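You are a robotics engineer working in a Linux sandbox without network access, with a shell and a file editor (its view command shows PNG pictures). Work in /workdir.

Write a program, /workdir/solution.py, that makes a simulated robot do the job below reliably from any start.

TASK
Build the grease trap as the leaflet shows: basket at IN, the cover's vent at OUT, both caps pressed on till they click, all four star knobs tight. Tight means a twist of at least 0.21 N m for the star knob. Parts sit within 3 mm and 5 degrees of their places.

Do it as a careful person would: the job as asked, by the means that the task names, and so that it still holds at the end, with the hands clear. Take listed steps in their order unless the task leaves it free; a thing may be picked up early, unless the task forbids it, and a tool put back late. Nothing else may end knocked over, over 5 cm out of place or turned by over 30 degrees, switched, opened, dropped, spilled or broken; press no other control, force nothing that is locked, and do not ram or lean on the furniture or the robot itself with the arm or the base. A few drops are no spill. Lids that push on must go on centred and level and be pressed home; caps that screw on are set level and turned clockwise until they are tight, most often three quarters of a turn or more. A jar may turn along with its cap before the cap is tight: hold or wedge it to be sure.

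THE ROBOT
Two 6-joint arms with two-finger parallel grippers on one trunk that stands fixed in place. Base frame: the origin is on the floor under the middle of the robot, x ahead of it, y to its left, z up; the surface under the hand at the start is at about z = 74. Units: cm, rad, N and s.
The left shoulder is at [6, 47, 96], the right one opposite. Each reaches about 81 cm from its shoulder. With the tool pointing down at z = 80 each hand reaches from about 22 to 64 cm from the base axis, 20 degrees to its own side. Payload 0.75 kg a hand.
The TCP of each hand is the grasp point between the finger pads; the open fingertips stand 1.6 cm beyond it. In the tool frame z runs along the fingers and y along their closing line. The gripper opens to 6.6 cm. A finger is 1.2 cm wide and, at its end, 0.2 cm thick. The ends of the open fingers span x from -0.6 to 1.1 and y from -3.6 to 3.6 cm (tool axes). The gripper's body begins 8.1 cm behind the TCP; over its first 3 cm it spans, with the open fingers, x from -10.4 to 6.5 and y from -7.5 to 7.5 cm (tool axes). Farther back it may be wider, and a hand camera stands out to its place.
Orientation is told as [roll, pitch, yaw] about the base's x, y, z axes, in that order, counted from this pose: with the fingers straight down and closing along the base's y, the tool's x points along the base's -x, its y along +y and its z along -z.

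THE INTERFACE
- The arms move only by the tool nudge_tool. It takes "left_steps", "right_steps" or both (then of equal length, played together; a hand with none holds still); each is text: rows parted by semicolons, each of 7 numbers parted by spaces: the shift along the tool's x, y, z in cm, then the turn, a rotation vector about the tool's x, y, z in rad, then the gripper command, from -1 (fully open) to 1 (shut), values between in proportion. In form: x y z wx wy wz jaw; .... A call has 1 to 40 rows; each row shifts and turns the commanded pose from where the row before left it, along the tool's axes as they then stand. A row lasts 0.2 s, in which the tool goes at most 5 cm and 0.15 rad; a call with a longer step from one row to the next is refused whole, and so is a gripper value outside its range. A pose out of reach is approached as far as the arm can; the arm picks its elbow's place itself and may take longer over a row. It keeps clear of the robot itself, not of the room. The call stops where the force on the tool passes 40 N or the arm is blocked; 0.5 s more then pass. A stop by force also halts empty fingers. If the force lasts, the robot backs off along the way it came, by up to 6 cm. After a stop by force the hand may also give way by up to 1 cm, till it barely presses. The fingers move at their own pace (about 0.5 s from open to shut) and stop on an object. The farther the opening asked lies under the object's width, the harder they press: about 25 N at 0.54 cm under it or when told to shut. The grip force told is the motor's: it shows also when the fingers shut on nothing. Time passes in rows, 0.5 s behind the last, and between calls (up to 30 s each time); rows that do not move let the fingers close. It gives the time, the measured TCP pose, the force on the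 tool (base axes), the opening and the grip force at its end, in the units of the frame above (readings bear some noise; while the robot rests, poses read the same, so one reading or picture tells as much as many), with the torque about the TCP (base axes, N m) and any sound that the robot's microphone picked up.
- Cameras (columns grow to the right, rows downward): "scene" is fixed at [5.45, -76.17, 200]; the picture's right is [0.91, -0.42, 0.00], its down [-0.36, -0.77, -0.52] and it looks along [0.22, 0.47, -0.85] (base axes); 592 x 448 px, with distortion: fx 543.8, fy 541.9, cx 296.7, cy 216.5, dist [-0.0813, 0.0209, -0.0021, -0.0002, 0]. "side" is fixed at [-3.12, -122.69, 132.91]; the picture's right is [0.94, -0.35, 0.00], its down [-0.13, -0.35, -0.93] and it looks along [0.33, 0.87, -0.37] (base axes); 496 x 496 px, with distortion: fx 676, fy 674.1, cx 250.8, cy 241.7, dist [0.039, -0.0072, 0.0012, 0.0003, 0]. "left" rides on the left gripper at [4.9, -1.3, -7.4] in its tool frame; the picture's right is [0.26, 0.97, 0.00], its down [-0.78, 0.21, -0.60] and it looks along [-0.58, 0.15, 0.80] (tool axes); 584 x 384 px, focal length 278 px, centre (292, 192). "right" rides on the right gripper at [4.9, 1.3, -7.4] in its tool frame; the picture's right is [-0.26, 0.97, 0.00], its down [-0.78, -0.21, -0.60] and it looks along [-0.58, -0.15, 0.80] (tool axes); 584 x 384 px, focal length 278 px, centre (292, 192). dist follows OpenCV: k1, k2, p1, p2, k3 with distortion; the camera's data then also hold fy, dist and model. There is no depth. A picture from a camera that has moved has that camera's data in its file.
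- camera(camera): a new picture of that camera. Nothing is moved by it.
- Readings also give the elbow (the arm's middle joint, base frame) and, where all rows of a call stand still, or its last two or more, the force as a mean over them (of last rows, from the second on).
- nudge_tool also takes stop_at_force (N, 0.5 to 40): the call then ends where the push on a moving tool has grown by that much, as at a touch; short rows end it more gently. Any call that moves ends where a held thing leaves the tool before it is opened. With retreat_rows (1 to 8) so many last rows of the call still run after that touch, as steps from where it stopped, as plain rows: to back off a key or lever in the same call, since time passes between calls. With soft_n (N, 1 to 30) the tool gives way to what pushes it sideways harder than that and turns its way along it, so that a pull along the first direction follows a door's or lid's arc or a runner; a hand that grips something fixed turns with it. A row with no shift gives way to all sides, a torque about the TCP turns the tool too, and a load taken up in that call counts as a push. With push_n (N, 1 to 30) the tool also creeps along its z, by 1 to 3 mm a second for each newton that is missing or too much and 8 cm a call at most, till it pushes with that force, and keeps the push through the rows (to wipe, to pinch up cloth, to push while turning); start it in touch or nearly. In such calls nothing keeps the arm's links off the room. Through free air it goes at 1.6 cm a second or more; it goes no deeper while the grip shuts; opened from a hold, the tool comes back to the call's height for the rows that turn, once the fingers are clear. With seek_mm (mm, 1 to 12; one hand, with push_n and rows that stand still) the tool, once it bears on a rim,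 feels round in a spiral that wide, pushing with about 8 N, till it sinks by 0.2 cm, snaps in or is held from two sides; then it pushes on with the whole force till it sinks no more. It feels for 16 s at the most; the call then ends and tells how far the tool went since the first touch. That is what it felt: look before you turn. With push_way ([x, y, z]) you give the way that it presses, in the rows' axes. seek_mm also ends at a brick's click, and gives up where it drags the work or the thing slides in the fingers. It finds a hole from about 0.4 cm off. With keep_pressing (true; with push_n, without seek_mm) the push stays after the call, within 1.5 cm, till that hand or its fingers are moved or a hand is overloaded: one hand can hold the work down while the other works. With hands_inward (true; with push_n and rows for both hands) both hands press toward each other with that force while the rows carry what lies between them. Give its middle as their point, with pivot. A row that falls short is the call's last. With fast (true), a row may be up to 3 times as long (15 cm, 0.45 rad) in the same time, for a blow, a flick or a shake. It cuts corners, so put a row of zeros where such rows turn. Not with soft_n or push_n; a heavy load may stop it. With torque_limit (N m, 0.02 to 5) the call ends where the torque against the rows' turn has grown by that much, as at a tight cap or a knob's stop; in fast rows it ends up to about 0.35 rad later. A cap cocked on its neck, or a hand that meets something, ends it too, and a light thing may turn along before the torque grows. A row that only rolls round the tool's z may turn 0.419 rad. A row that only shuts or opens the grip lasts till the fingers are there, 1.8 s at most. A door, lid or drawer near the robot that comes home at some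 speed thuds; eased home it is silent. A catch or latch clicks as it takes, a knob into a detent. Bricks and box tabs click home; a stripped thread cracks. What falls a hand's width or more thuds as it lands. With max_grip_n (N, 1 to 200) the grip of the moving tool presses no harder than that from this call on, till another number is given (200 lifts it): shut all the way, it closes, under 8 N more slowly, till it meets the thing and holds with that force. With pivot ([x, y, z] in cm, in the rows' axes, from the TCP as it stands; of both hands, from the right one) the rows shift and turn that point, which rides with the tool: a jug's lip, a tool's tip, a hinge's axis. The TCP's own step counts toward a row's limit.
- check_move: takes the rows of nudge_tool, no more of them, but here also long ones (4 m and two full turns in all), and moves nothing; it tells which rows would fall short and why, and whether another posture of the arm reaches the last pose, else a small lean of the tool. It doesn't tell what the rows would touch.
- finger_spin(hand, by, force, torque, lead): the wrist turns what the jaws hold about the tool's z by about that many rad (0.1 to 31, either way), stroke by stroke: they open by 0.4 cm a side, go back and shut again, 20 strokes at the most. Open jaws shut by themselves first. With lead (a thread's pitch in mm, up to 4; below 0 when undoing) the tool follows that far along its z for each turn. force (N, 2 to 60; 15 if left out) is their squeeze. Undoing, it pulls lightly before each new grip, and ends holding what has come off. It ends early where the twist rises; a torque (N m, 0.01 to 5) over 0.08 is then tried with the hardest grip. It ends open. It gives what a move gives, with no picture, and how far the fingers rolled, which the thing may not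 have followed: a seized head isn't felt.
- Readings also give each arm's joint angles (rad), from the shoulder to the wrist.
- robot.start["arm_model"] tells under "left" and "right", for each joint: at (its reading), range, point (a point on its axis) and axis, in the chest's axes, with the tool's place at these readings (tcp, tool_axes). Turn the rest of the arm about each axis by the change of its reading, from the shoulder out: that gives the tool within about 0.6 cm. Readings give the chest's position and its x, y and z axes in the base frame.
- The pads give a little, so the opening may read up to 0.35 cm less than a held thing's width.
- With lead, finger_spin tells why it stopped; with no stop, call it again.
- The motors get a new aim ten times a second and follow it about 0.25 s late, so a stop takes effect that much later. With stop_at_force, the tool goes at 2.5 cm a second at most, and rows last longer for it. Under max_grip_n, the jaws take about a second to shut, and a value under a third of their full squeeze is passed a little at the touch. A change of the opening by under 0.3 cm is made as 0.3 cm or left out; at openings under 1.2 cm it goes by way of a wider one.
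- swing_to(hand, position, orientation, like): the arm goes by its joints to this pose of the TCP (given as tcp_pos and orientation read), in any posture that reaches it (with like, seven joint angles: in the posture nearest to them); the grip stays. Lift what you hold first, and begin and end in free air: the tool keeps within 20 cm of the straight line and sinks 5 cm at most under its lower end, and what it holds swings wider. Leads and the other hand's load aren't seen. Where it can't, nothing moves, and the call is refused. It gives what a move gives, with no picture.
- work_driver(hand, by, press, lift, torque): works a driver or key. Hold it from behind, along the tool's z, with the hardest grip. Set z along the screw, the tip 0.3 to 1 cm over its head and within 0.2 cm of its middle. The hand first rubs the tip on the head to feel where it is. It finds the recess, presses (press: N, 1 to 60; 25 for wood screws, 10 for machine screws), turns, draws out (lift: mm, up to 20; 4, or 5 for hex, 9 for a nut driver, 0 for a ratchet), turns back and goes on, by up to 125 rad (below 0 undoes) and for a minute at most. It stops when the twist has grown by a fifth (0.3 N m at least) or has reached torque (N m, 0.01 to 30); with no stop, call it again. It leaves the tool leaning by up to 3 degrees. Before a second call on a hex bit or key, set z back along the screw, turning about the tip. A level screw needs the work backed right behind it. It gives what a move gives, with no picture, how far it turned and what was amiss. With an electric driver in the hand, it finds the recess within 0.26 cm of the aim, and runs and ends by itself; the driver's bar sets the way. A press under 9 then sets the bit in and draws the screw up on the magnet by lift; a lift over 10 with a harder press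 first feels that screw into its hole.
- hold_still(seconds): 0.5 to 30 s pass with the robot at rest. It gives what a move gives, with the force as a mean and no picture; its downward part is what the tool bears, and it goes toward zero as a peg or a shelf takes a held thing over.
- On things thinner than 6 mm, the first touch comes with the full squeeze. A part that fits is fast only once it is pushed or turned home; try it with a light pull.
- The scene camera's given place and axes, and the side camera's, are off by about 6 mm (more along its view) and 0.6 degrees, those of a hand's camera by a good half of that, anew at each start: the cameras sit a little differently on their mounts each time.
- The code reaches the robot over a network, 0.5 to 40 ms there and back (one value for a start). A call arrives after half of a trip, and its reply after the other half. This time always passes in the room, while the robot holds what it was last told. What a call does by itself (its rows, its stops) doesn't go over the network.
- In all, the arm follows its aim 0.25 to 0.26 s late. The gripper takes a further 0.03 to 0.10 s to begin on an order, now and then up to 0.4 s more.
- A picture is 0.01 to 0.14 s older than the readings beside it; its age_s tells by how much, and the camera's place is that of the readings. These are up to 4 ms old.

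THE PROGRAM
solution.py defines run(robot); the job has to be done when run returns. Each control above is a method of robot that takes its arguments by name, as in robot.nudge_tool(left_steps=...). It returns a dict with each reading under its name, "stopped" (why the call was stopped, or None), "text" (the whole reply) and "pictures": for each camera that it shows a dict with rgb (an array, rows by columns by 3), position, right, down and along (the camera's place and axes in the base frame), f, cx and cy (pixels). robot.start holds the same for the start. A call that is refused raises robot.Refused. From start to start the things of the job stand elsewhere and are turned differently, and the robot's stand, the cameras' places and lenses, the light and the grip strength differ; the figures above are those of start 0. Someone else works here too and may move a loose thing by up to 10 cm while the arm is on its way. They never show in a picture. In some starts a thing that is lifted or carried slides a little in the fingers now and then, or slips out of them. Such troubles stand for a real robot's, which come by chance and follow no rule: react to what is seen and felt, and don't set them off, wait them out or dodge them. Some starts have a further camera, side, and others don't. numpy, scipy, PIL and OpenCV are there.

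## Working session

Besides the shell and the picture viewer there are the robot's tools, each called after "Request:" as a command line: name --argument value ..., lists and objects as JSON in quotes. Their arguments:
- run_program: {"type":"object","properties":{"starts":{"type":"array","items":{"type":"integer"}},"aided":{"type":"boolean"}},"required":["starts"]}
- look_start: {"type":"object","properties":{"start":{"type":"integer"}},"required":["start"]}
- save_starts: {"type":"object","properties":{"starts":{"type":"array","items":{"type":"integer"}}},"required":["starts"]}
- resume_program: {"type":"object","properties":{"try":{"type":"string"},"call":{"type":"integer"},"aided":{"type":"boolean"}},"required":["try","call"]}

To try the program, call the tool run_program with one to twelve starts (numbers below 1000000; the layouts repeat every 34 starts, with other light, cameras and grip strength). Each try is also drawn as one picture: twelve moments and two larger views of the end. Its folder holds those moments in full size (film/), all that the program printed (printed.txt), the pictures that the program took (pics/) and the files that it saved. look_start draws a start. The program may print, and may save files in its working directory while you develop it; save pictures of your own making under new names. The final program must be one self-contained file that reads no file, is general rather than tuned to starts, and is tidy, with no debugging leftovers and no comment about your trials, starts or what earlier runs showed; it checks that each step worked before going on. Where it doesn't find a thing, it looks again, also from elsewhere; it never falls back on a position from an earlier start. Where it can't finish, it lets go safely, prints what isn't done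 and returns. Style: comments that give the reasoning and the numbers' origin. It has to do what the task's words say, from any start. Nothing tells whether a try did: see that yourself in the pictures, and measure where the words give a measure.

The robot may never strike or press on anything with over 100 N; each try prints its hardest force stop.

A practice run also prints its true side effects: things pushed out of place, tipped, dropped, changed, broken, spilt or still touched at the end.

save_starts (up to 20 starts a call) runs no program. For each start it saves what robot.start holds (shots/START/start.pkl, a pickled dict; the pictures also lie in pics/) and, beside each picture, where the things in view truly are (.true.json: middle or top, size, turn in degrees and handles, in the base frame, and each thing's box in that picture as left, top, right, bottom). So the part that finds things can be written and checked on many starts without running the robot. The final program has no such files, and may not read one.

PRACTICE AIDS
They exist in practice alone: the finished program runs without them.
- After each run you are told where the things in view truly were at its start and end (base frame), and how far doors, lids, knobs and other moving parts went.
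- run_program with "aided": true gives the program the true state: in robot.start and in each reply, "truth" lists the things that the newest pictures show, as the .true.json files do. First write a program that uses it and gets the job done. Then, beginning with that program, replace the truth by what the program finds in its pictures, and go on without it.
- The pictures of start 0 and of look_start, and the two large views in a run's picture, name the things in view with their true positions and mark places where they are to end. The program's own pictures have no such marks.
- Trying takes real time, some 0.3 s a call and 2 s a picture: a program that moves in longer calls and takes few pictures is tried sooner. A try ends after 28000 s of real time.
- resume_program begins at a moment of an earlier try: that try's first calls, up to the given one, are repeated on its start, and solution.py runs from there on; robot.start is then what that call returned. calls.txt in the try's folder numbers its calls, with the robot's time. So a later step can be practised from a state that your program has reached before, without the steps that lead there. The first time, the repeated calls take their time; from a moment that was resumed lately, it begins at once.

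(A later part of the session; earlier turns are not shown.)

```bash
cd /workdir && cat dev/mb_handle.py dev/me_main.py
```

```text
from ma_station import *
# ======================================================================================
# Handling: locating a thing closely, taking it, drawing it along and setting it down.
# ======================================================================================
SEEN = 0.36                                     # right fits find 0.42 to 0.8 of the edges, wrong ones under 0.3
TANK_SEEN = 0.31                                # many of the tank's edges lie in its shade


class Handler(Stations):
    def free_arms(self):
        return [arm for arm in self.arms if not arm.held]

    def close_views(self, thing):
        """Two pictures of where a thing should be, 30 degrees apart, from as near as shows all of it."""
        spot = thing.middle
        arm = min(self.free_arms(), key=lambda arm: norm(spot - arm.shoulder))
        distance = min(15 + 1.5 * thing.shape.radius, 35)
        self.make_way(arm, spot)
        first = self.look_down(arm, spot, distance, thing)
        return [first, self.look_down(arm, spot, distance, thing, first)]

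    def floors(self, thing):
        """The heights at which a thing may lie."""
        on_cover = self.tank.name == "closed tank" and thing is not self.tank
        return [LYING] + [self.tank.pose[2, 3] + RIM + LID] * on_cover

    def besides(self, thing):
        """The things that stay where they are if this one is moved."""
        return self.others(thing, *(other for other in self.things if thing is self.tank and other.seat is not None))

    def recognise(self, thing, views, hint):
        """Set a thing's pose from pictures that show it about where the hint says. False if they do not."""
        near, small = apply(hint, thing.shape.middle), thing.shape.radius < 3
        found = fit(thing.shape, hint, spread(0.5, 0.4, 2, 3), views, self.others(thing))
        others, floor = self.besides(thing), min(self.floors(thing), key=lambda floor: abs(floor - near[2]))
        # Small things fit almost anywhere and either way up, and a fallen plate fits the edges of its neighbours.
        if not found or found.share < 0.45 or small or "plate" in thing.name and self.setbacks:
            found = (find(thing.kind, views, others, near, hint, floor)
                     or find(thing.kind, views[::-1], others, near, None, floor) or found)
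        if not found or found.share < (0.55 if small else TANK_SEEN if thing is self.tank else SEEN):
            return False
        # What lies about level does so exactly, unless the pictures clearly say otherwise.
        if tilt_of(found.pose) < 12 * DEG:
            loose, upright = (fit(thing.shape, T, spread(0.3, 0.3, tilt, 5), views, others) for T, tilt in (
                (found.pose, 3), (flat(*found.pose[:3, 3], yaw_of(found.pose)), 0.2)))
            found = upright if upright and loose and upright.score > 0.85 * loose.score else found
        self.set_pose(thing, found.pose)
        return True

    def locate(self, thing):
        """Look at a thing where it should be; if it is not there, search the table from there outward."""
        if self.recognise(thing, self.close_views(thing), thing.pose):
            return
        last = thing.pose
        for view in self.sweep(self.free_arms(), thing.middle):
            for floor in self.floors(thing):
                found = find(thing.kind, [view], self.besides(thing), floor=floor)
                if found:
                    self.set_pose(thing, found.pose)
                    if self.recognise(thing, self.close_views(thing), thing.pose):
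                        return
                    self.set_pose(thing, last)
        raise Setback(f"the {thing.name} is nowhere to be seen")

    def take(self, arm, thing, grasp):
        """Close the fingers on a thing, after a last look from just behind the grasp."""
        grasps = GRASPS[thing.name]
        grip, width = grasps.poses[grasp], grasps.widths[grasp]
        thing.misses.append(grasp)              # till it has worked
        self.make_way(arm, thing.middle)
        arm.jaw = grasps.openings[grasp]
        self.go(arm, thing.pose @ grip @ shift(-BACK * Z))
        cov = spread(0.4, 0.4, 2, 2) if self.other(arm).held else spread(0.2, 0.06, 0.5, 1.5)
        found = fit(thing.shape, thing.pose, cov, [self.picture(arm)], self.others(thing))
        if not found or found.share < 0.3:      # from so near a dark part shows few of its edges
            raise Setback(f"the {thing.name} is no longer where it was")
        if thing is self.tank:
            self.set_tank(found.pose)
        else:
            thing.pose = found.pose
        tool = thing.pose @ grip
        arrived = arm.move(tool @ shift(-3.2 * Z), tool, pace=1.3)
        if arrived:
            arm.settle(tool, 0.12)
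            if width == STRIP:                  # down past its face and its edge, till the fingertips bear lightly
                face = thing.pose[:3, 0] * np.sign(grip[0, 3])
                arm.move(shift(-1.2 * face) @ tool, pace=0.6, bound=True)
            arm.grip(0.0)
        if not arrived or not max(width - 0.45, 0.12) < arm.opening < width + 0.45:
            opening = arm.opening
            self.release(arm)
            raise Setback(f"the fingers missed the {thing.name}: they stand {opening:.1f} cm apart")
        thing.misses.pop()
        arm.held, arm.hold, arm.width, thing.seat = thing, inv(arm.tool) @ thing.pose, arm.opening, None
        arm.hold[1, 3] -= apply(arm.hold, grip[:3, 3])[1]           # the fingers draw it to their middle

    def lift(self, arm):
        """Raise the held thing till it is free, as far as the arm reaches."""
        if not arm.move_toward(shift(self.rise_for(arm.held) * Z) @ arm.tool, pace=1.3) or not arm.still_holds():
            raise Setback(f"the {arm.held.name} did not come up")

    def release(self, arm):
        """Open the fingers by 0.7 cm a side, or by twice that if there is room, and draw them back."""
        arm.ease()
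        thing, others, tool, arm.held = arm.held, self.others(), arm.tool, None
        if thing:
            self.set_pose(thing, level(thing.pose, STAND) if thing is self.tank else thing.pose)
        narrow, wide = np.minimum(arm.opening + np.array([1.4, 2.8]), OPEN)
        arm.grip(wide if self.gaps(placed(hand_balls(wide), tool), others).min() > 0.4 else narrow)
        if norm((arm.tool - tool)[:3, 3]) > 0.5:    # it was still pulling and has sprung aside, where a pad can hook on
            arm.settle(tool, 0.3)
        arm.move_toward(tool @ shift(-BACK * Z), pace=1.5)

    def drag(self, goal):
        """Draw the tank to a station by a wall or the cover's handle, with as many grasps as that needs."""
        tank = self.tank
        for hauls in range(0 if goal is None else 9):
            self.locate(tank)
            if haul(place_of(tank.pose), goal) < max(1.5, hauls) or hauls == 8:
                return
            places = self.way_to(goal)
            arm, grasp, count = self.best_pinch(places)
            self.go(self.other(arm), PARKED)
            self.take(arm, tank, grasp)
            poses = shift((tank.pose[2, 3] - STAND) * Z) @ level_poses(places[1:count])
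            tools = poses @ inv(level(tank.pose, tank.pose[2, 3])) @ arm.tool
            if arm.follow(arm.joints(tools), pace=1.5):
                arm.settle(tools[-1], 0.3)
            self.release(arm)
from md_knob import *
# ======================================================================================
# The job.
# ======================================================================================
TRIES = 12


class Builder(Inserter):
    def __init__(self, robot):
        super().__init__(robot)
        self.todo = list(STEPS)
        self.part = self.source = None          # the part of the step in hand, and where it was taken from
        self.doubts_cover = False               # whether the tank has been drawn by the loose cover

    def check(self, thing, step):
        """See how a part stands; one that is about its seat is measured against the tank."""
        def is_built_in():
            if thing.seat is not None and self.nearest_seat(thing, step)[1] < 1.5:
                self.confirm(thing, step, self.close_views(thing))
            return thing.built_in

        if not is_built_in():
            self.locate(thing)
            is_built_in()

    def tank_is_hidden(self):
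        """Under a cover that lies on it but is not in place, the tank can be neither seen nor pinched."""
        return any(cover.seat is not None for cover in self.named("cover"))

    def bring_tank(self, thing, test):
        """Draw the tank to where the step in hand can be done."""
        goal = self.station_for(thing, self.todo, test)
        self.doubts_cover = goal is not None and self.cover_is_loose() and not thing.built_in
        self.drag(goal)
        if self.doubts_cover:
            raise Setback("the loose cover has to be checked again")

    def reopen(self):
        """Go back to the cover's step, which begins with a look at how the cover lies."""
        self.part, self.source, self.doubts_cover = self.pieces.pop(), None, False
        self.part.built_in = False
        self.things.append(self.part)
        self.join_pieces()
        self.set_tank(level(self.tank.pose @ COVER.seat, STAND))
        self.todo.insert(0, COVER)

    def fetch(self, thing, step):
        """Pick a part up, and take it as far as this grasp serves."""
        arm, grasp, pose, final = self.plan(thing, step)
        self.take(arm, thing, grasp)
        self.source = thing.pose
        self.lift(arm)
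        if final:
            self.insert(arm, step, min(step.seats, key=lambda seat: norm(self.tank.pose @ seat - pose)))
        elif pose is not None:
            self.set_down(arm, pose)

    def work(self, step):
        """Go on with a step from wherever it stands."""
        self.part = thing = self.part or self.choose(step)
        for lap in range(7):
            arm = next((arm for arm in self.arms if arm.held), None)
            if not arm and not thing.built_in:
                self.check(thing, step)
            if thing.built_in:
                if step in KNOBS:
                    self.bring_tank(thing, lambda: stroke_range(self, thing))
                    Screwing(self, thing).finish()
                elif step.name.endswith("cap") and not thing.clicked:
                    self.bring_tank(thing, lambda: self.plan_press(thing))
                    self.press(thing)
                return self.absorb(thing)
            if arm and "plate" in thing.name and arm.width > STRIP / 2:
                self.pass_on(arm, step)
            elif arm:
                margins = [arm.margin(np.array([T, shift(step.clear * Z) @ T]) @ way @ inv(arm.hold)).min()
                           for T in self.tank.pose @ step.seats for way in step.turns]
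                self.insert(arm, step, step.seats[np.argmax(np.reshape(margins, (len(step.seats), -1)).min(1))])
            else:
                if lap == 0 and not self.tank_is_hidden():  # later the part lies so as to suit the tank as it stands
                    self.bring_tank(thing, lambda: self.plan(thing, step))
                self.fetch(thing, step)
        raise Setback(f"the {thing.name} keeps being set down")

    def recover(self, put_back):
        """After a setback: get the hands free of the things, and see where the tank now is."""
        for arm in self.arms:
            thing = arm.held
            if thing is self.tank or thing and not arm.still_holds():
                self.release(arm)
                if thing is not self.tank:
                    self.set_pose(thing, self.fallen(thing))
            elif thing:
                self.fit_held(arm, self.picture(arm))
                if self.nearest_seat(thing, self.todo[0])[1] < 0:
                    self.release(arm)
                    thing.clicked = arm.clicked
                    continue
                if thing.name == "star knob":
                    self.turn_back(arm)
                self.lift(arm)
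                place = self.place_near(arm, self.source)
                self.go(arm, shift(4 * Z) @ place @ inv(arm.hold))
                if put_back:
                    self.set_down(arm, place)
            elif self.room(arm, [arm.q])[0] < 1.0:
                self.release(arm)
        if not self.tank_is_hidden():
            self.locate(self.tank)
        if self.doubts_cover:
            self.reopen()

    def fallen(self, thing):
        """Where a thing comes to rest if it falls straight down."""
        poses = np.array([shift(-cm * Z) @ thing.pose for cm in np.arange(0, 50, 0.2)])
        gaps = self.gaps(placed(thing.kind.balls, poses), self.others(thing)).min(1)
        return poses[max(np.argmax(gaps < min(gaps[0], 0) - 0.25) - 2, 0)]

    def prepare(self):
        """Find the kit and rate the stations; if anything is amiss, begin anew."""
        for _ in range(3):
            try:
                self.look_round()
                return self.rate_stations()
            except MISHAPS as mishap:
                print(f"looking round: {mishap}")
                self.withdraw()
        raise Setback("the kit is not made out")

    def leave_plate(self, postpone):
        """A fallen plate may be out of reach between the standing ones. So its twin is taken first; as a last
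        resort the other plates are, since each has its own slot."""
        if self.part and self.part.seat is None:
            self.part = None
            if postpone:
                self.todo.insert(sum("plate" in step.name for step in self.todo) - 1, self.todo.pop(0))

    def build(self):
        setbacks = dict.fromkeys(STEPS, 0)
        while self.todo:
            step = self.todo[0]
            self.setbacks = setbacks[step]
            try:
                if self.setbacks:
                    self.recover(put_back=self.setbacks % 2 == 0)
                self.work(self.todo[0])
                self.todo, self.part, self.source = self.todo[1:], None, None
                if self.todo and self.todo[0] in KNOBS:             # the leaflet leaves their order free
                    self.todo[:-1] = self.in_handy_order(self.todo[:-1])
            except MISHAPS as mishap:
                print(f"{step.name}: {mishap}")
                setbacks[step] += 1
                if setbacks[step] == TRIES:
                    raise Setback(f"{TRIES} tries were in vain") from None
                if "plate" in step.name and setbacks[step] > 1 and not (self.left.held or self.right.held):
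                    self.leave_plate(postpone=setbacks[step] == 5)

    def withdraw(self):
        """Put back what is still in a hand, and take both hands clear."""
        for arm in self.arms:
            for _ in range(3):
                try:
                    if arm.held:
                        self.recover(put_back=True)
                    self.go(arm, PARKED)
                    break
                except MISHAPS as mishap:
                    print(f"withdrawing the {arm.name} arm: {mishap}")


def run(robot):
    builder = Builder(robot)
    try:
        builder.prepare()
        builder.build()
        print("The grease trap is built.")
    except Setback as setback:
        print(f"Given up: {setback}. Not done: {', '.join(step.name for step in builder.todo)}.")
    builder.withdraw()
```

```bash
cd /workdir && sed -n 38,75p dev/m8_world.py && cat dev/mc_insert.py
```

```text
    def others(self, *without):
        """Shapes and poses of the things, but for these."""
        for arm in self.arms:
            if arm.held:
                arm.held.pose = arm.tool @ arm.hold
        return [(thing.shape, thing.pose) for thing in self.things if thing not in without]

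    def set_tank(self, pose):
        self.tank.pose = pose
        for thing in self.things:
            if thing.seat is not None:
                thing.pose = pose @ thing.seat

    def set_pose(self, thing, pose):
        if thing is self.tank:                  # its ends look alike, but nobody has turned it right round
            return self.set_tank(pose if pose[:3, 0] @ thing.pose[:3, 0] > 0 else pose @ ABOUT_FACE)
        if thing.kind.turns == 12 and tilt_of(pose) > 0.1:          # a round thing: let its x lie level
            pose = pose @ turn(Z * np.arctan2(-pose[2, 0], pose[2, 1]))
        seat = inv(self.tank.pose) @ pose
        x, y, z = np.abs(apply(seat, thing.shape.middle))
        thing.pose, thing.seat = pose, seat if x < 13.8 and y < (9.9 if z > RIM else 8) else None

    def absorb(self, part):
        """A finished part counts as a piece of the tank; its bright edges help to see where that stands."""
        self.things.remove(part)
        self.pieces.append(part)
        self.join_pieces()

    def join_pieces(self):
        closed = any(piece.name == "cover" for piece in self.pieces)
        tank = self.tank = self.things[0] = Thing("closed tank" if closed else "tank", self.tank.pose)
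        in_sight = [(piece.shape, piece.seat) for piece in self.pieces
                    if not closed or piece.name in (*FITTINGS, "star knob", "vent cap")]
        tank.shape = tank.kind.shape = joined([(tank.shape, np.eye(4)), *in_sight], tank.shape.pitch)
        tank.kind.filled = True

    def cover_is_loose(self):
from mb_handle import *
# ======================================================================================
# Building in. The free hand's camera watches the part and the tank together, so that what the arms' readings
# are still off by drops out.
# ======================================================================================
# A pinched part can slide along the pads and swivel between them, but hardly move across them (tool axes).
SLIDE = np.diag(np.array([0.25, 0.12, 0.25, 0.8 * DEG, 3 * DEG, 0.8 * DEG]) ** 2)
# Larger slips are sought from these starting points, the smallest first.
SLIPS = [shift(0.6 * x, 0, 0.6 * z) @ turn(k * 8 * DEG * Y) for x, z, k in
         sorted(product(range(-4, 5), repeat=3), key=lambda slip: norm(np.multiply(slip, (1.4, 1, 1.2))))[:130]]
FIT_ERROR = spread(0.04, 0.04, 0.1, 0.1)        # no fit is better than the shapes are
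SUNK = 0.78                                     # a knob stands 0.95 cm high on the stud's end, 0.6 on its thread


def carried(point, T):
    """How a small step about a point moves the pose T."""
    J = np.eye(6)
    J[:3, 3:] = np.cross(np.eye(3), T[:3, 3] - point).T
    return J


def way_in(step, side):
    """A part's poses, told from its seat, from just over the mouth to just inside it.

    Sideways a plate has 1.5 mm of play, and a fitting's web in its notch 0.5 mm. So one corner goes in first, well
    off its side of the mouth, and is then pressed against that side while the other corner comes down."""
    if "plate" in step.name:
        tilted = turn(-side * 5 * DEG * X, about=(0, side * 7.55, 0))
        aside, depths = (-0.2, -0.2, 0.25, 0.25, 0.1), (-0.5, 0.65, 0.75, 0.9, 1.8)
    elif step.name in FITTINGS:                 # the groove meets the wall 0.6 cm before the web meets the notch
        tilted = turn(-side * 10 * DEG * X, about=(0, side * 1.8, 0.6))
        aside, depths = (-0.25, -0.25, 0.45, 0.35, 0.1), (-0.6, 1.0, 1.1, 1.4, 1.9)
    else:
        return [shift((step.mouth + 0.5) * Z), shift(max(step.mouth - 1.3, -0.3) * Z)]
    return [shift(0, side * y, step.mouth - depth) @ (tilted if k < 3 else np.eye(4))
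            for k, (y, depth) in enumerate(zip(aside, depths))]


class Placing:
    """The last few cm of a held part's way to its seat. `watched` tells whether the other hand looks on."""

    def __init__(self, world, arm, step, seat):
        self.world, self.arm, self.step, self.seat, self.watched = world, arm, step, seat, False

    def tool(self, offset):
        """The tool's pose that holds the part so far off its seat."""
        return self.world.tank.pose @ self.seat @ offset @ inv(self.arm.hold)

    @property
    def offset(self):
        return inv(self.world.tank.pose @ self.seat) @ self.arm.tool @ self.arm.hold

    @property
    def height(self):
        middle = self.arm.held.shape.middle
        return apply(self.offset, middle)[2] - middle[2]

    def views(self):
        return [self.world.picture(arm) for arm in (self.world.arms if self.watched else [self.arm])]

    def sight(self):
        self.world.sight(self.arm, self.watched)

    def slide_in(self):
        arm, step, tool = self.arm, self.step, self.tool
        self.sight()
        over, *way = max((way_in(step, side) for side in BOTH), key=lambda way: arm.margin(tool(way[0])))
        for _ in range(4):
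            above = max(min(step.clear, self.height) - step.mouth - 0.5, 0)
            arm.move(tool(shift(above * Z) @ over), tool(over), pace=1.2)
            self.sight()
            arm.settle(tool(over), point=arm.hold[:3, 3])
            arm.clicked = False
            if self.enter(way) and self.is_inside():
                break
            arm.move_toward(shift((step.mouth + 0.8 - self.height) * Z) @ arm.tool, pace=1.0, bound=True)
        else:
            raise Setback(f"the {step.name} does not go in")
        if step.mouth > 1.2:                    # a cap is as far down as it goes
            if self.height > 1.0:
                arm.move(tool(shift(0.6 * Z)), pace=1.2, stop_at_force=25)
            if self.height < 1.5:
                arm.move(tool(shift(-0.4 * Z)), pace=0.6, bound=True)
            if self.height > 0.3:
                arm.push(10)
            if self.height > 0.5:
                raise Setback(f"the {step.name} sticks {self.height:.1f} cm over its seat")

    def enter(self, way):
        """Go on into the mouth. True if the hand has got as low as it then should."""
        arm, step = self.arm, self.step
        arm.move(*(self.tool(offset) for offset in way), pace=0.6, bound=True)
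        if step.name == "cover":
            if self.height > way[-1][2, 3] + 0.5:
                arm.push(6, seek_mm=6)
            return self.height < way[-1][2, 3] + 0.6
        if step.name.endswith("cap"):
            if not arm.clicked and self.height > step.mouth - 0.2:
                arm.push(8, seek_mm=4)
            if self.height < step.mouth:
                arm.press_till_click()
            return arm.clicked or self.height < step.mouth - 0.35
        return self.height < step.mouth - 0.7

    def is_inside(self):
        """A part that has caught on the rim slides or swivels in the fingers, and the hand does not feel that."""
        step = self.step
        if step.mouth < 5:
            return True
        self.sight()
        corners = self.arm.held.shape.corners
        feet = corners[np.abs(corners[:, 2]) < 0.01]
        moves = apply(self.offset, feet) - feet
        return (np.abs(moves[:, :2]).max() < (0.7 if step.name == "basket" else 0.4)
                and moves[:, 2].max() < step.mouth - (1.1 if step.name in FITTINGS else 0.6))

    def find_stud(self):
        """The cover, by which the tank is now seen, has 1 mm of play on the studs."""
        world, views = self.world, self.views()
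        world.register(views)
        found = fit(SHAPES["stud"], world.tank.pose @ self.seat, spread(0.08, 0.03, 0.2, 0.2), views, world.others())
        if found and found.share > SEEN:
            self.seat = flat(*(inv(world.tank.pose) @ found.pose)[:2, 3], self.seat[2, 3], yaw_of(self.seat))

    def start_thread(self):
        """Get a knob onto its stud and start the thread.

        Within 1.2 mm of the stud's middle the knob sinks by 3.5 mm. The arm is not that exact, and the robot's
        own search drags the tank along. So the knob is dabbed on, each time where the bore is most likely to be
        by now, and the cameras tell where it has landed."""
        arm, mouth = self.arm, self.step.mouth
        self.find_stud()
        self.sight()
        arm.move(self.tool(shift((mouth + 1.2) * Z)), pace=1.2)
        self.sight()
        spots = np.mgrid[-0.4:0.41:0.04, -0.4:0.41:0.04].reshape(2, -1).T
        chances = np.exp(-0.5 * (spots ** 2).sum(1) / 0.09 ** 2)
        drift = np.zeros(2)
        for k in range(20):
            aim = spots[np.argmax(chances)]
            up, over, down = (arm.joints(self.tool(shift(*(aim - drift), mouth + z))) for z in (1.2, 0.4, -0.45))
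            # Every joint comes from the same side each time, so that its friction errs alike and can be allowed for.
            way = np.where(down > over, 1, -1)
            arm.follow([over - way * np.maximum(np.abs(over - up), 0.007)], pace=0.9, bound=k > 0)
            arm.follow([over, down], pace=0.5)
            self.sight()
            *landed, height = self.offset[:3, 3]
            if height > mouth + 0.5:
                raise Setback("something lies on the stud")
            if (height < SUNK or norm(landed) < 0.1) and self.catches(drift):
                return
            drift += (0.6 if k else 0.9) * np.clip(landed - aim, -0.3, 0.3)
            chances *= 1 - 0.8 * np.exp(-0.5 * ((spots - landed) ** 2).sum(1) / 0.09 ** 2)
        raise Setback("the knob does not go on its stud")

    def catches(self, drift):
        """Turn the knob back and forth under a light push. If it only sinks during that, do it once more."""
        arm, turned = self.arm, self.step.turns[-1]
        for _ in range(2):
            *landed, height = self.offset[:3, 3]
            pressed = shift(*(landed - drift), height - 0.4)
            arm.move(self.tool(pressed @ turn(0.15 * Z)), self.tool(pressed @ turned), pace=0.7, bound=True)
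            self.sight()
            if self.offset[2, 3] > SUNK or norm(self.offset[:2, 3]) > 0.3 or tilt_of(self.offset) > 6 * DEG:
                break
            if height < SUNK:
                return True
        self.world.turn_back(arm)
        arm.move(shift((self.step.mouth + 1.0 - self.height) * Z) @ arm.tool, pace=0.9, bound=True)
        self.sight()
        return False


class Inserter(Handler):
    def fit_held(self, arm, view):
        """Measure how the part sits in the fingers. None if the picture does not show that."""
        thing, tool, others, best = arm.held, arm.tool, self.others(arm.held), None
        slide = in_axes(SLIDE + np.diag([0, 0, 0, (0.4 * arm.hold[1, 2]) ** 2, 0, 0]), tool)
        holds, up = [arm.hold], arm.hold[:3, 2]
        if thing.shape.radius < 3:              # a small part may settle any way round, and a knob may spin
            slide += in_axes(spread(0, 0, 4, 8), tool @ arm.hold)
            holds += [arm.hold @ turn(s * 20 * DEG * Z) for s in BOTH if thing.name == "star knob"]
        elif arm.width > 2.5:                   # a pipe may spin about its axis
            axis, point = (Z, RISER * X) if thing.name == "outlet tee" else (X, 2.6 * Z)
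            slide += in_axes(np.diag(np.r_[0, 0, 0, 1.5 * DEG * axis] ** 2), tool @ arm.hold)
            holds += [arm.hold @ turn(k * 7 * DEG * axis, about=point) for k in (-1, 1, -2, 2)]
        elif abs(up[1]) > 0.15:                 # a bar that is pinched corner to corner may roll till it lies flat
            holds += [turn(share * np.arcsin(up[1]) * unit(np.cross(Y, up))) @ arm.hold for share in (1, 0.5)]
        for k, (slip, hold) in enumerate(product(SLIPS[:len(SLIPS) // len(holds)], holds)):
            T = tool @ slip @ hold
            J = carried(tool[:3, 3], T)
            found = fit(thing.shape, T, J @ slide @ J.T, [view], others, starts=24 if k else 48, keep=1 if k else 3)
            if found and (best is None or found.score > best.score + (0.1 * abs(best.score) if k else 0)):
                best = found
            if best and best.share > 0.6:
                break
        if best and best.share > SEEN:
            thing.pose, arm.hold = best.pose, inv(tool) @ best.pose
            return best

    def register(self, views):
        """Find the tank in these pictures, then correct each camera's pose by how it shows the tank."""
        shape, others, last = self.tank.shape, self.others(self.tank), level(self.tank.pose, STAND)
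        found = fit(shape, last, spread(0.4, 0.1, 0.3, 1.2), views, others)
        if found and found.share < 0.45:        # it may have been nudged
            wider = fit(shape, last, spread(1.0, 0.1, 0.3, 3), views, others)
            found = wider if wider and wider.share > found.share + 0.08 else found
        shares = [found.share if found else 0]
        for view in views if found and len(views) > 1 else ():
            own = fit(shape, found.pose, spread(0.15, 0.15, 0.2, 0.2), [view], others, starts=16)
            if own and own.share > SEEN:
                view.pose = found.pose @ inv(own.pose) @ view.pose
                shares.append(own.share)
        if max(shares) < TANK_SEEN:
            raise Setback("the tank is no longer where it was")
        self.set_tank(found.pose)

    def sight(self, arm, watched):
        """Measure the held part against the tank."""
        thing, tank, partner = arm.held, self.tank, self.other(arm)
        # The cover hides the tank, which the watching hand has seen before.
        own = self.picture(partner if watched and thing.name == "cover" else arm)
        held = self.fit_held(arm, own)
        if not held:
            raise Setback(f"the {thing.name} is not seen in the fingers")
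        if thing.name == "cover":
            return
        # Unknown are steps of the part, of the tank, and of all that the other camera sees. Each fit narrows
        # them down, and so keeps the next one from settling on the wrong edges.
        poses = {thing: held.pose, tank: level(tank.pose, STAND)}
        steps = np.zeros(18)
        cov = block_diag(held.cov + FIT_ERROR, spread(0.4, 0.1, 0.3, 1.2), spread(0.2, 0.2, 0.3, 0.3))
        one, none = np.eye(6), np.zeros((6, 6))
        sightings, seen = [(own, tank, np.c_[none, one, none])], []
        if watched:
            aside = self.picture(partner)
            sightings = [(aside, tank, np.c_[none, one, carried(held.pose[:3, 3], poses[tank])]), *sightings,
                         (aside, thing, np.c_[one, none, one])]
        for view, target, J in sightings:
            expected = moved(poses[target], J @ steps)
            found = fit(target.shape, expected, J @ cov @ J.T + FIT_ERROR, [view], self.others(target))
            if found and found.share > (TANK_SEEN if target is tank else SEEN):
                sure = loosened(found.info, FIT_ERROR)
                cov = np.linalg.inv(np.linalg.inv(cov) + J.T @ sure @ J)
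                steps = steps + cov @ J.T @ sure @ step_to(expected, found.pose)
                seen.append(target)
        if tank not in seen:
            raise Setback("the tank is no longer where it was")
        arm.hold = inv(arm.tool) @ moved(held.pose, steps[:6])
        self.set_tank(moved(poses[tank], steps[6:12]))

    def watch(self, arm, step, seat, tools):
        """Bring the other hand's camera to where it sees the mouth from aside, clear of these poses of the arm."""
        spot = apply(self.tank.pose @ seat, (step.mouth + 0.4) * Z)
        own = unit((spot - (tools[0] @ arm.mount)[:3, 3]) * [1, 1, 0])
        balls = arm.balls(arm.joints(tools)).reshape(-1, 4)

        def cost(ways, _):
            lean = np.arccos(-ways[:, 2])
            return 1.5 * np.abs(lean - 0.85) + 0.5 * np.abs(unit(ways * [1, 1, 0]) @ own)

        try:
            return self.look(self.other(arm), spot, min(18 + SHAPES[step.name].radius, 30), cost, keep_off=balls)
        except Setback:
            return None

    def turn_back(self, arm):
        """Undo the held knob by more than it has been turned: had its thread caught, it would lift the tank."""
        arm.move_toward(turn(1.0 * Z, about=(arm.tool @ arm.hold)[:3, 3]) @ arm.tool, pace=0.7, bound=True)

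    def set_down(self, arm, pose):
        """Put the held thing down at a pose in which it rests."""
        thing = arm.held
        self.go(arm, shift(3 * Z) @ pose @ inv(arm.hold))
        self.fit_held(arm, self.picture(arm))
        tool = pose @ inv(arm.hold)
        arm.move(shift(2.6 * Z) @ tool, shift(1.2 * Z) @ tool, pace=0.9)
        if arm.tool[2, 3] > tool[2, 3] + 1.75:  # it has missed its slot in the rack
            arm.push(6, seek_mm=6)
        arm.move(shift(-0.3 * Z) @ tool, pace=0.9, bound=True)
        self.release(arm)
        self.set_pose(thing, pose)

    def pass_on(self, arm, step):
        """Give a plate that is held by a strip to the other hand."""
        thing, partner = arm.held, self.other(arm)
        self.fit_held(arm, self.picture(arm))
        tool, grasp = self.plan_passing(arm, step)
        self.go(partner, PARKED)
        self.go(arm, tool)
        self.fit_held(arm, self.picture(arm))
        self.take(partner, thing, grasp)
        self.release(arm)
        thing.seat = None
        self.go(arm, PARKED)

    def insert(self, arm, step, seat):
        """Build the held part in and let go of it."""
        thing, partner = arm.held, self.other(arm)
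        job = Placing(self, arm, step, seat)
        if not self.fit_held(arm, self.picture(arm)):
            raise Setback(f"the {thing.name} is not seen in the fingers")
        tools = np.array([job.tool(shift(step.clear * Z)), job.tool(np.eye(4))])
        if arm.margin(tools).min() < -0.08:
            raise Setback(f"as it is held, the {thing.name} does not reach its place")
        view = self.watch(arm, step, seat, tools)
        if view:
            self.register([view])
        posture = partner.q
        self.go(arm, job.tool(shift((step.clear + 0.8) * Z)))       # it may have slipped lower on the way
        job.watched = view and (np.abs(partner.q - posture).max() < 0.05 or self.watch(arm, step, seat, tools))
        job.start_thread() if step.name == "star knob" else job.slide_in()
        self.release(arm)
        thing.clicked = arm.clicked
        self.confirm(thing, step, job.views())

    def nearest_seat(self, thing, step):
        """The seat nearest to a part as it was last seen, and by how many cm it misses being in it."""
        seen, middle = inv(self.tank.pose) @ thing.pose, thing.shape.middle
        seat = min(step.seats, key=lambda seat: norm(seat - seen))
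        off = apply(seen, middle) - apply(seat, middle)
        # A cap has yet to be pressed and a knob to be turned down. Nothing can stand lower than its seat.
        high = SUNK if step.name == "star knob" else step.mouth + 0.1 if step.name.endswith("cap") else 0.4
        aside = 1.5 if step.name == "cover" else 0.4        # it lies that low only on its studs, and may move the tank
        miss = max(norm(off[:2]) - aside, off[2] - high, 5 * (tilt_of(seen) - 8 * DEG))
        return flat(*seat[:2, 3], seen[2, 3], yaw_of(seen)) if step.name == "star knob" else seat, miss

    def confirm(self, thing, step, views):
        """Note whether these pictures show a part in its place, now that it has been let go."""
        if step.name != "cover":
            self.register(views)
        # The guides leave a part next to no play, but for a knob's turn; the cover has hidden the tank for a while.
        cov = spread(*{"star knob": (0.12, 0.3, 2, 8), "cover": (0.3, 0.3, 1, 1)}.get(step.name, (0.12, 0.3, 0.5, 1)))
        found = fit(thing.shape, self.tank.pose @ self.nearest_seat(thing, step)[0], cov, views, self.others(thing))
        if found and found.share > SEEN:
            self.set_pose(thing, found.pose)
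            seat, miss = self.nearest_seat(thing, step)
            if miss < 0:
                thing.seat, thing.built_in = seat, True
                self.set_tank(found.pose @ inv(seat) if step.name == "cover" else self.tank.pose)

    def plan_press(self, cap):
        """The arm and the pose in which the middle of its shut fingertips bears on a cap."""
        tools = shift(apply(cap.pose, cap.shape.corners[:, 2].max() * Z)) @ GAZES @ shift(-0.5, 0, -1.6)
        free = self.gaps(placed(hand_balls(0.0), shift(0.3 * Z) @ tools), self.others(cap)).min(1) > 0.2
        costs = [np.where(free & (arm.margin(shift(3 * Z) @ tools) > 0.05) & (arm.margin(tools) > 0.05),
                          tools[:, 2, 2] + 0.01 * np.abs(arm.joints(tools)[:, 5]), np.inf) for arm in self.arms]
        k, best = np.unravel_index(np.argmin(costs), np.shape(costs))
        if costs[k][best] == np.inf:
            raise Setback(f"neither hand reaches the {cap.name}")
        return self.arms[k], tools[best]

    def press(self, cap):
        arm, tool = self.plan_press(cap)
        self.make_way(arm, cap.middle)
        arm.grip(0.0)
        self.go(arm, shift(3 * Z) @ tool)
        arm.clicked = False
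        arm.move(shift(1.0 * Z) @ tool, tool, pace=0.8)
        arm.press_till_click()
        cap.clicked = arm.clicked
        arm.move(shift(3 * Z) @ tool, pace=1.2)
        if not cap.clicked:
            raise Setback(f"the {cap.name} does not click")
```

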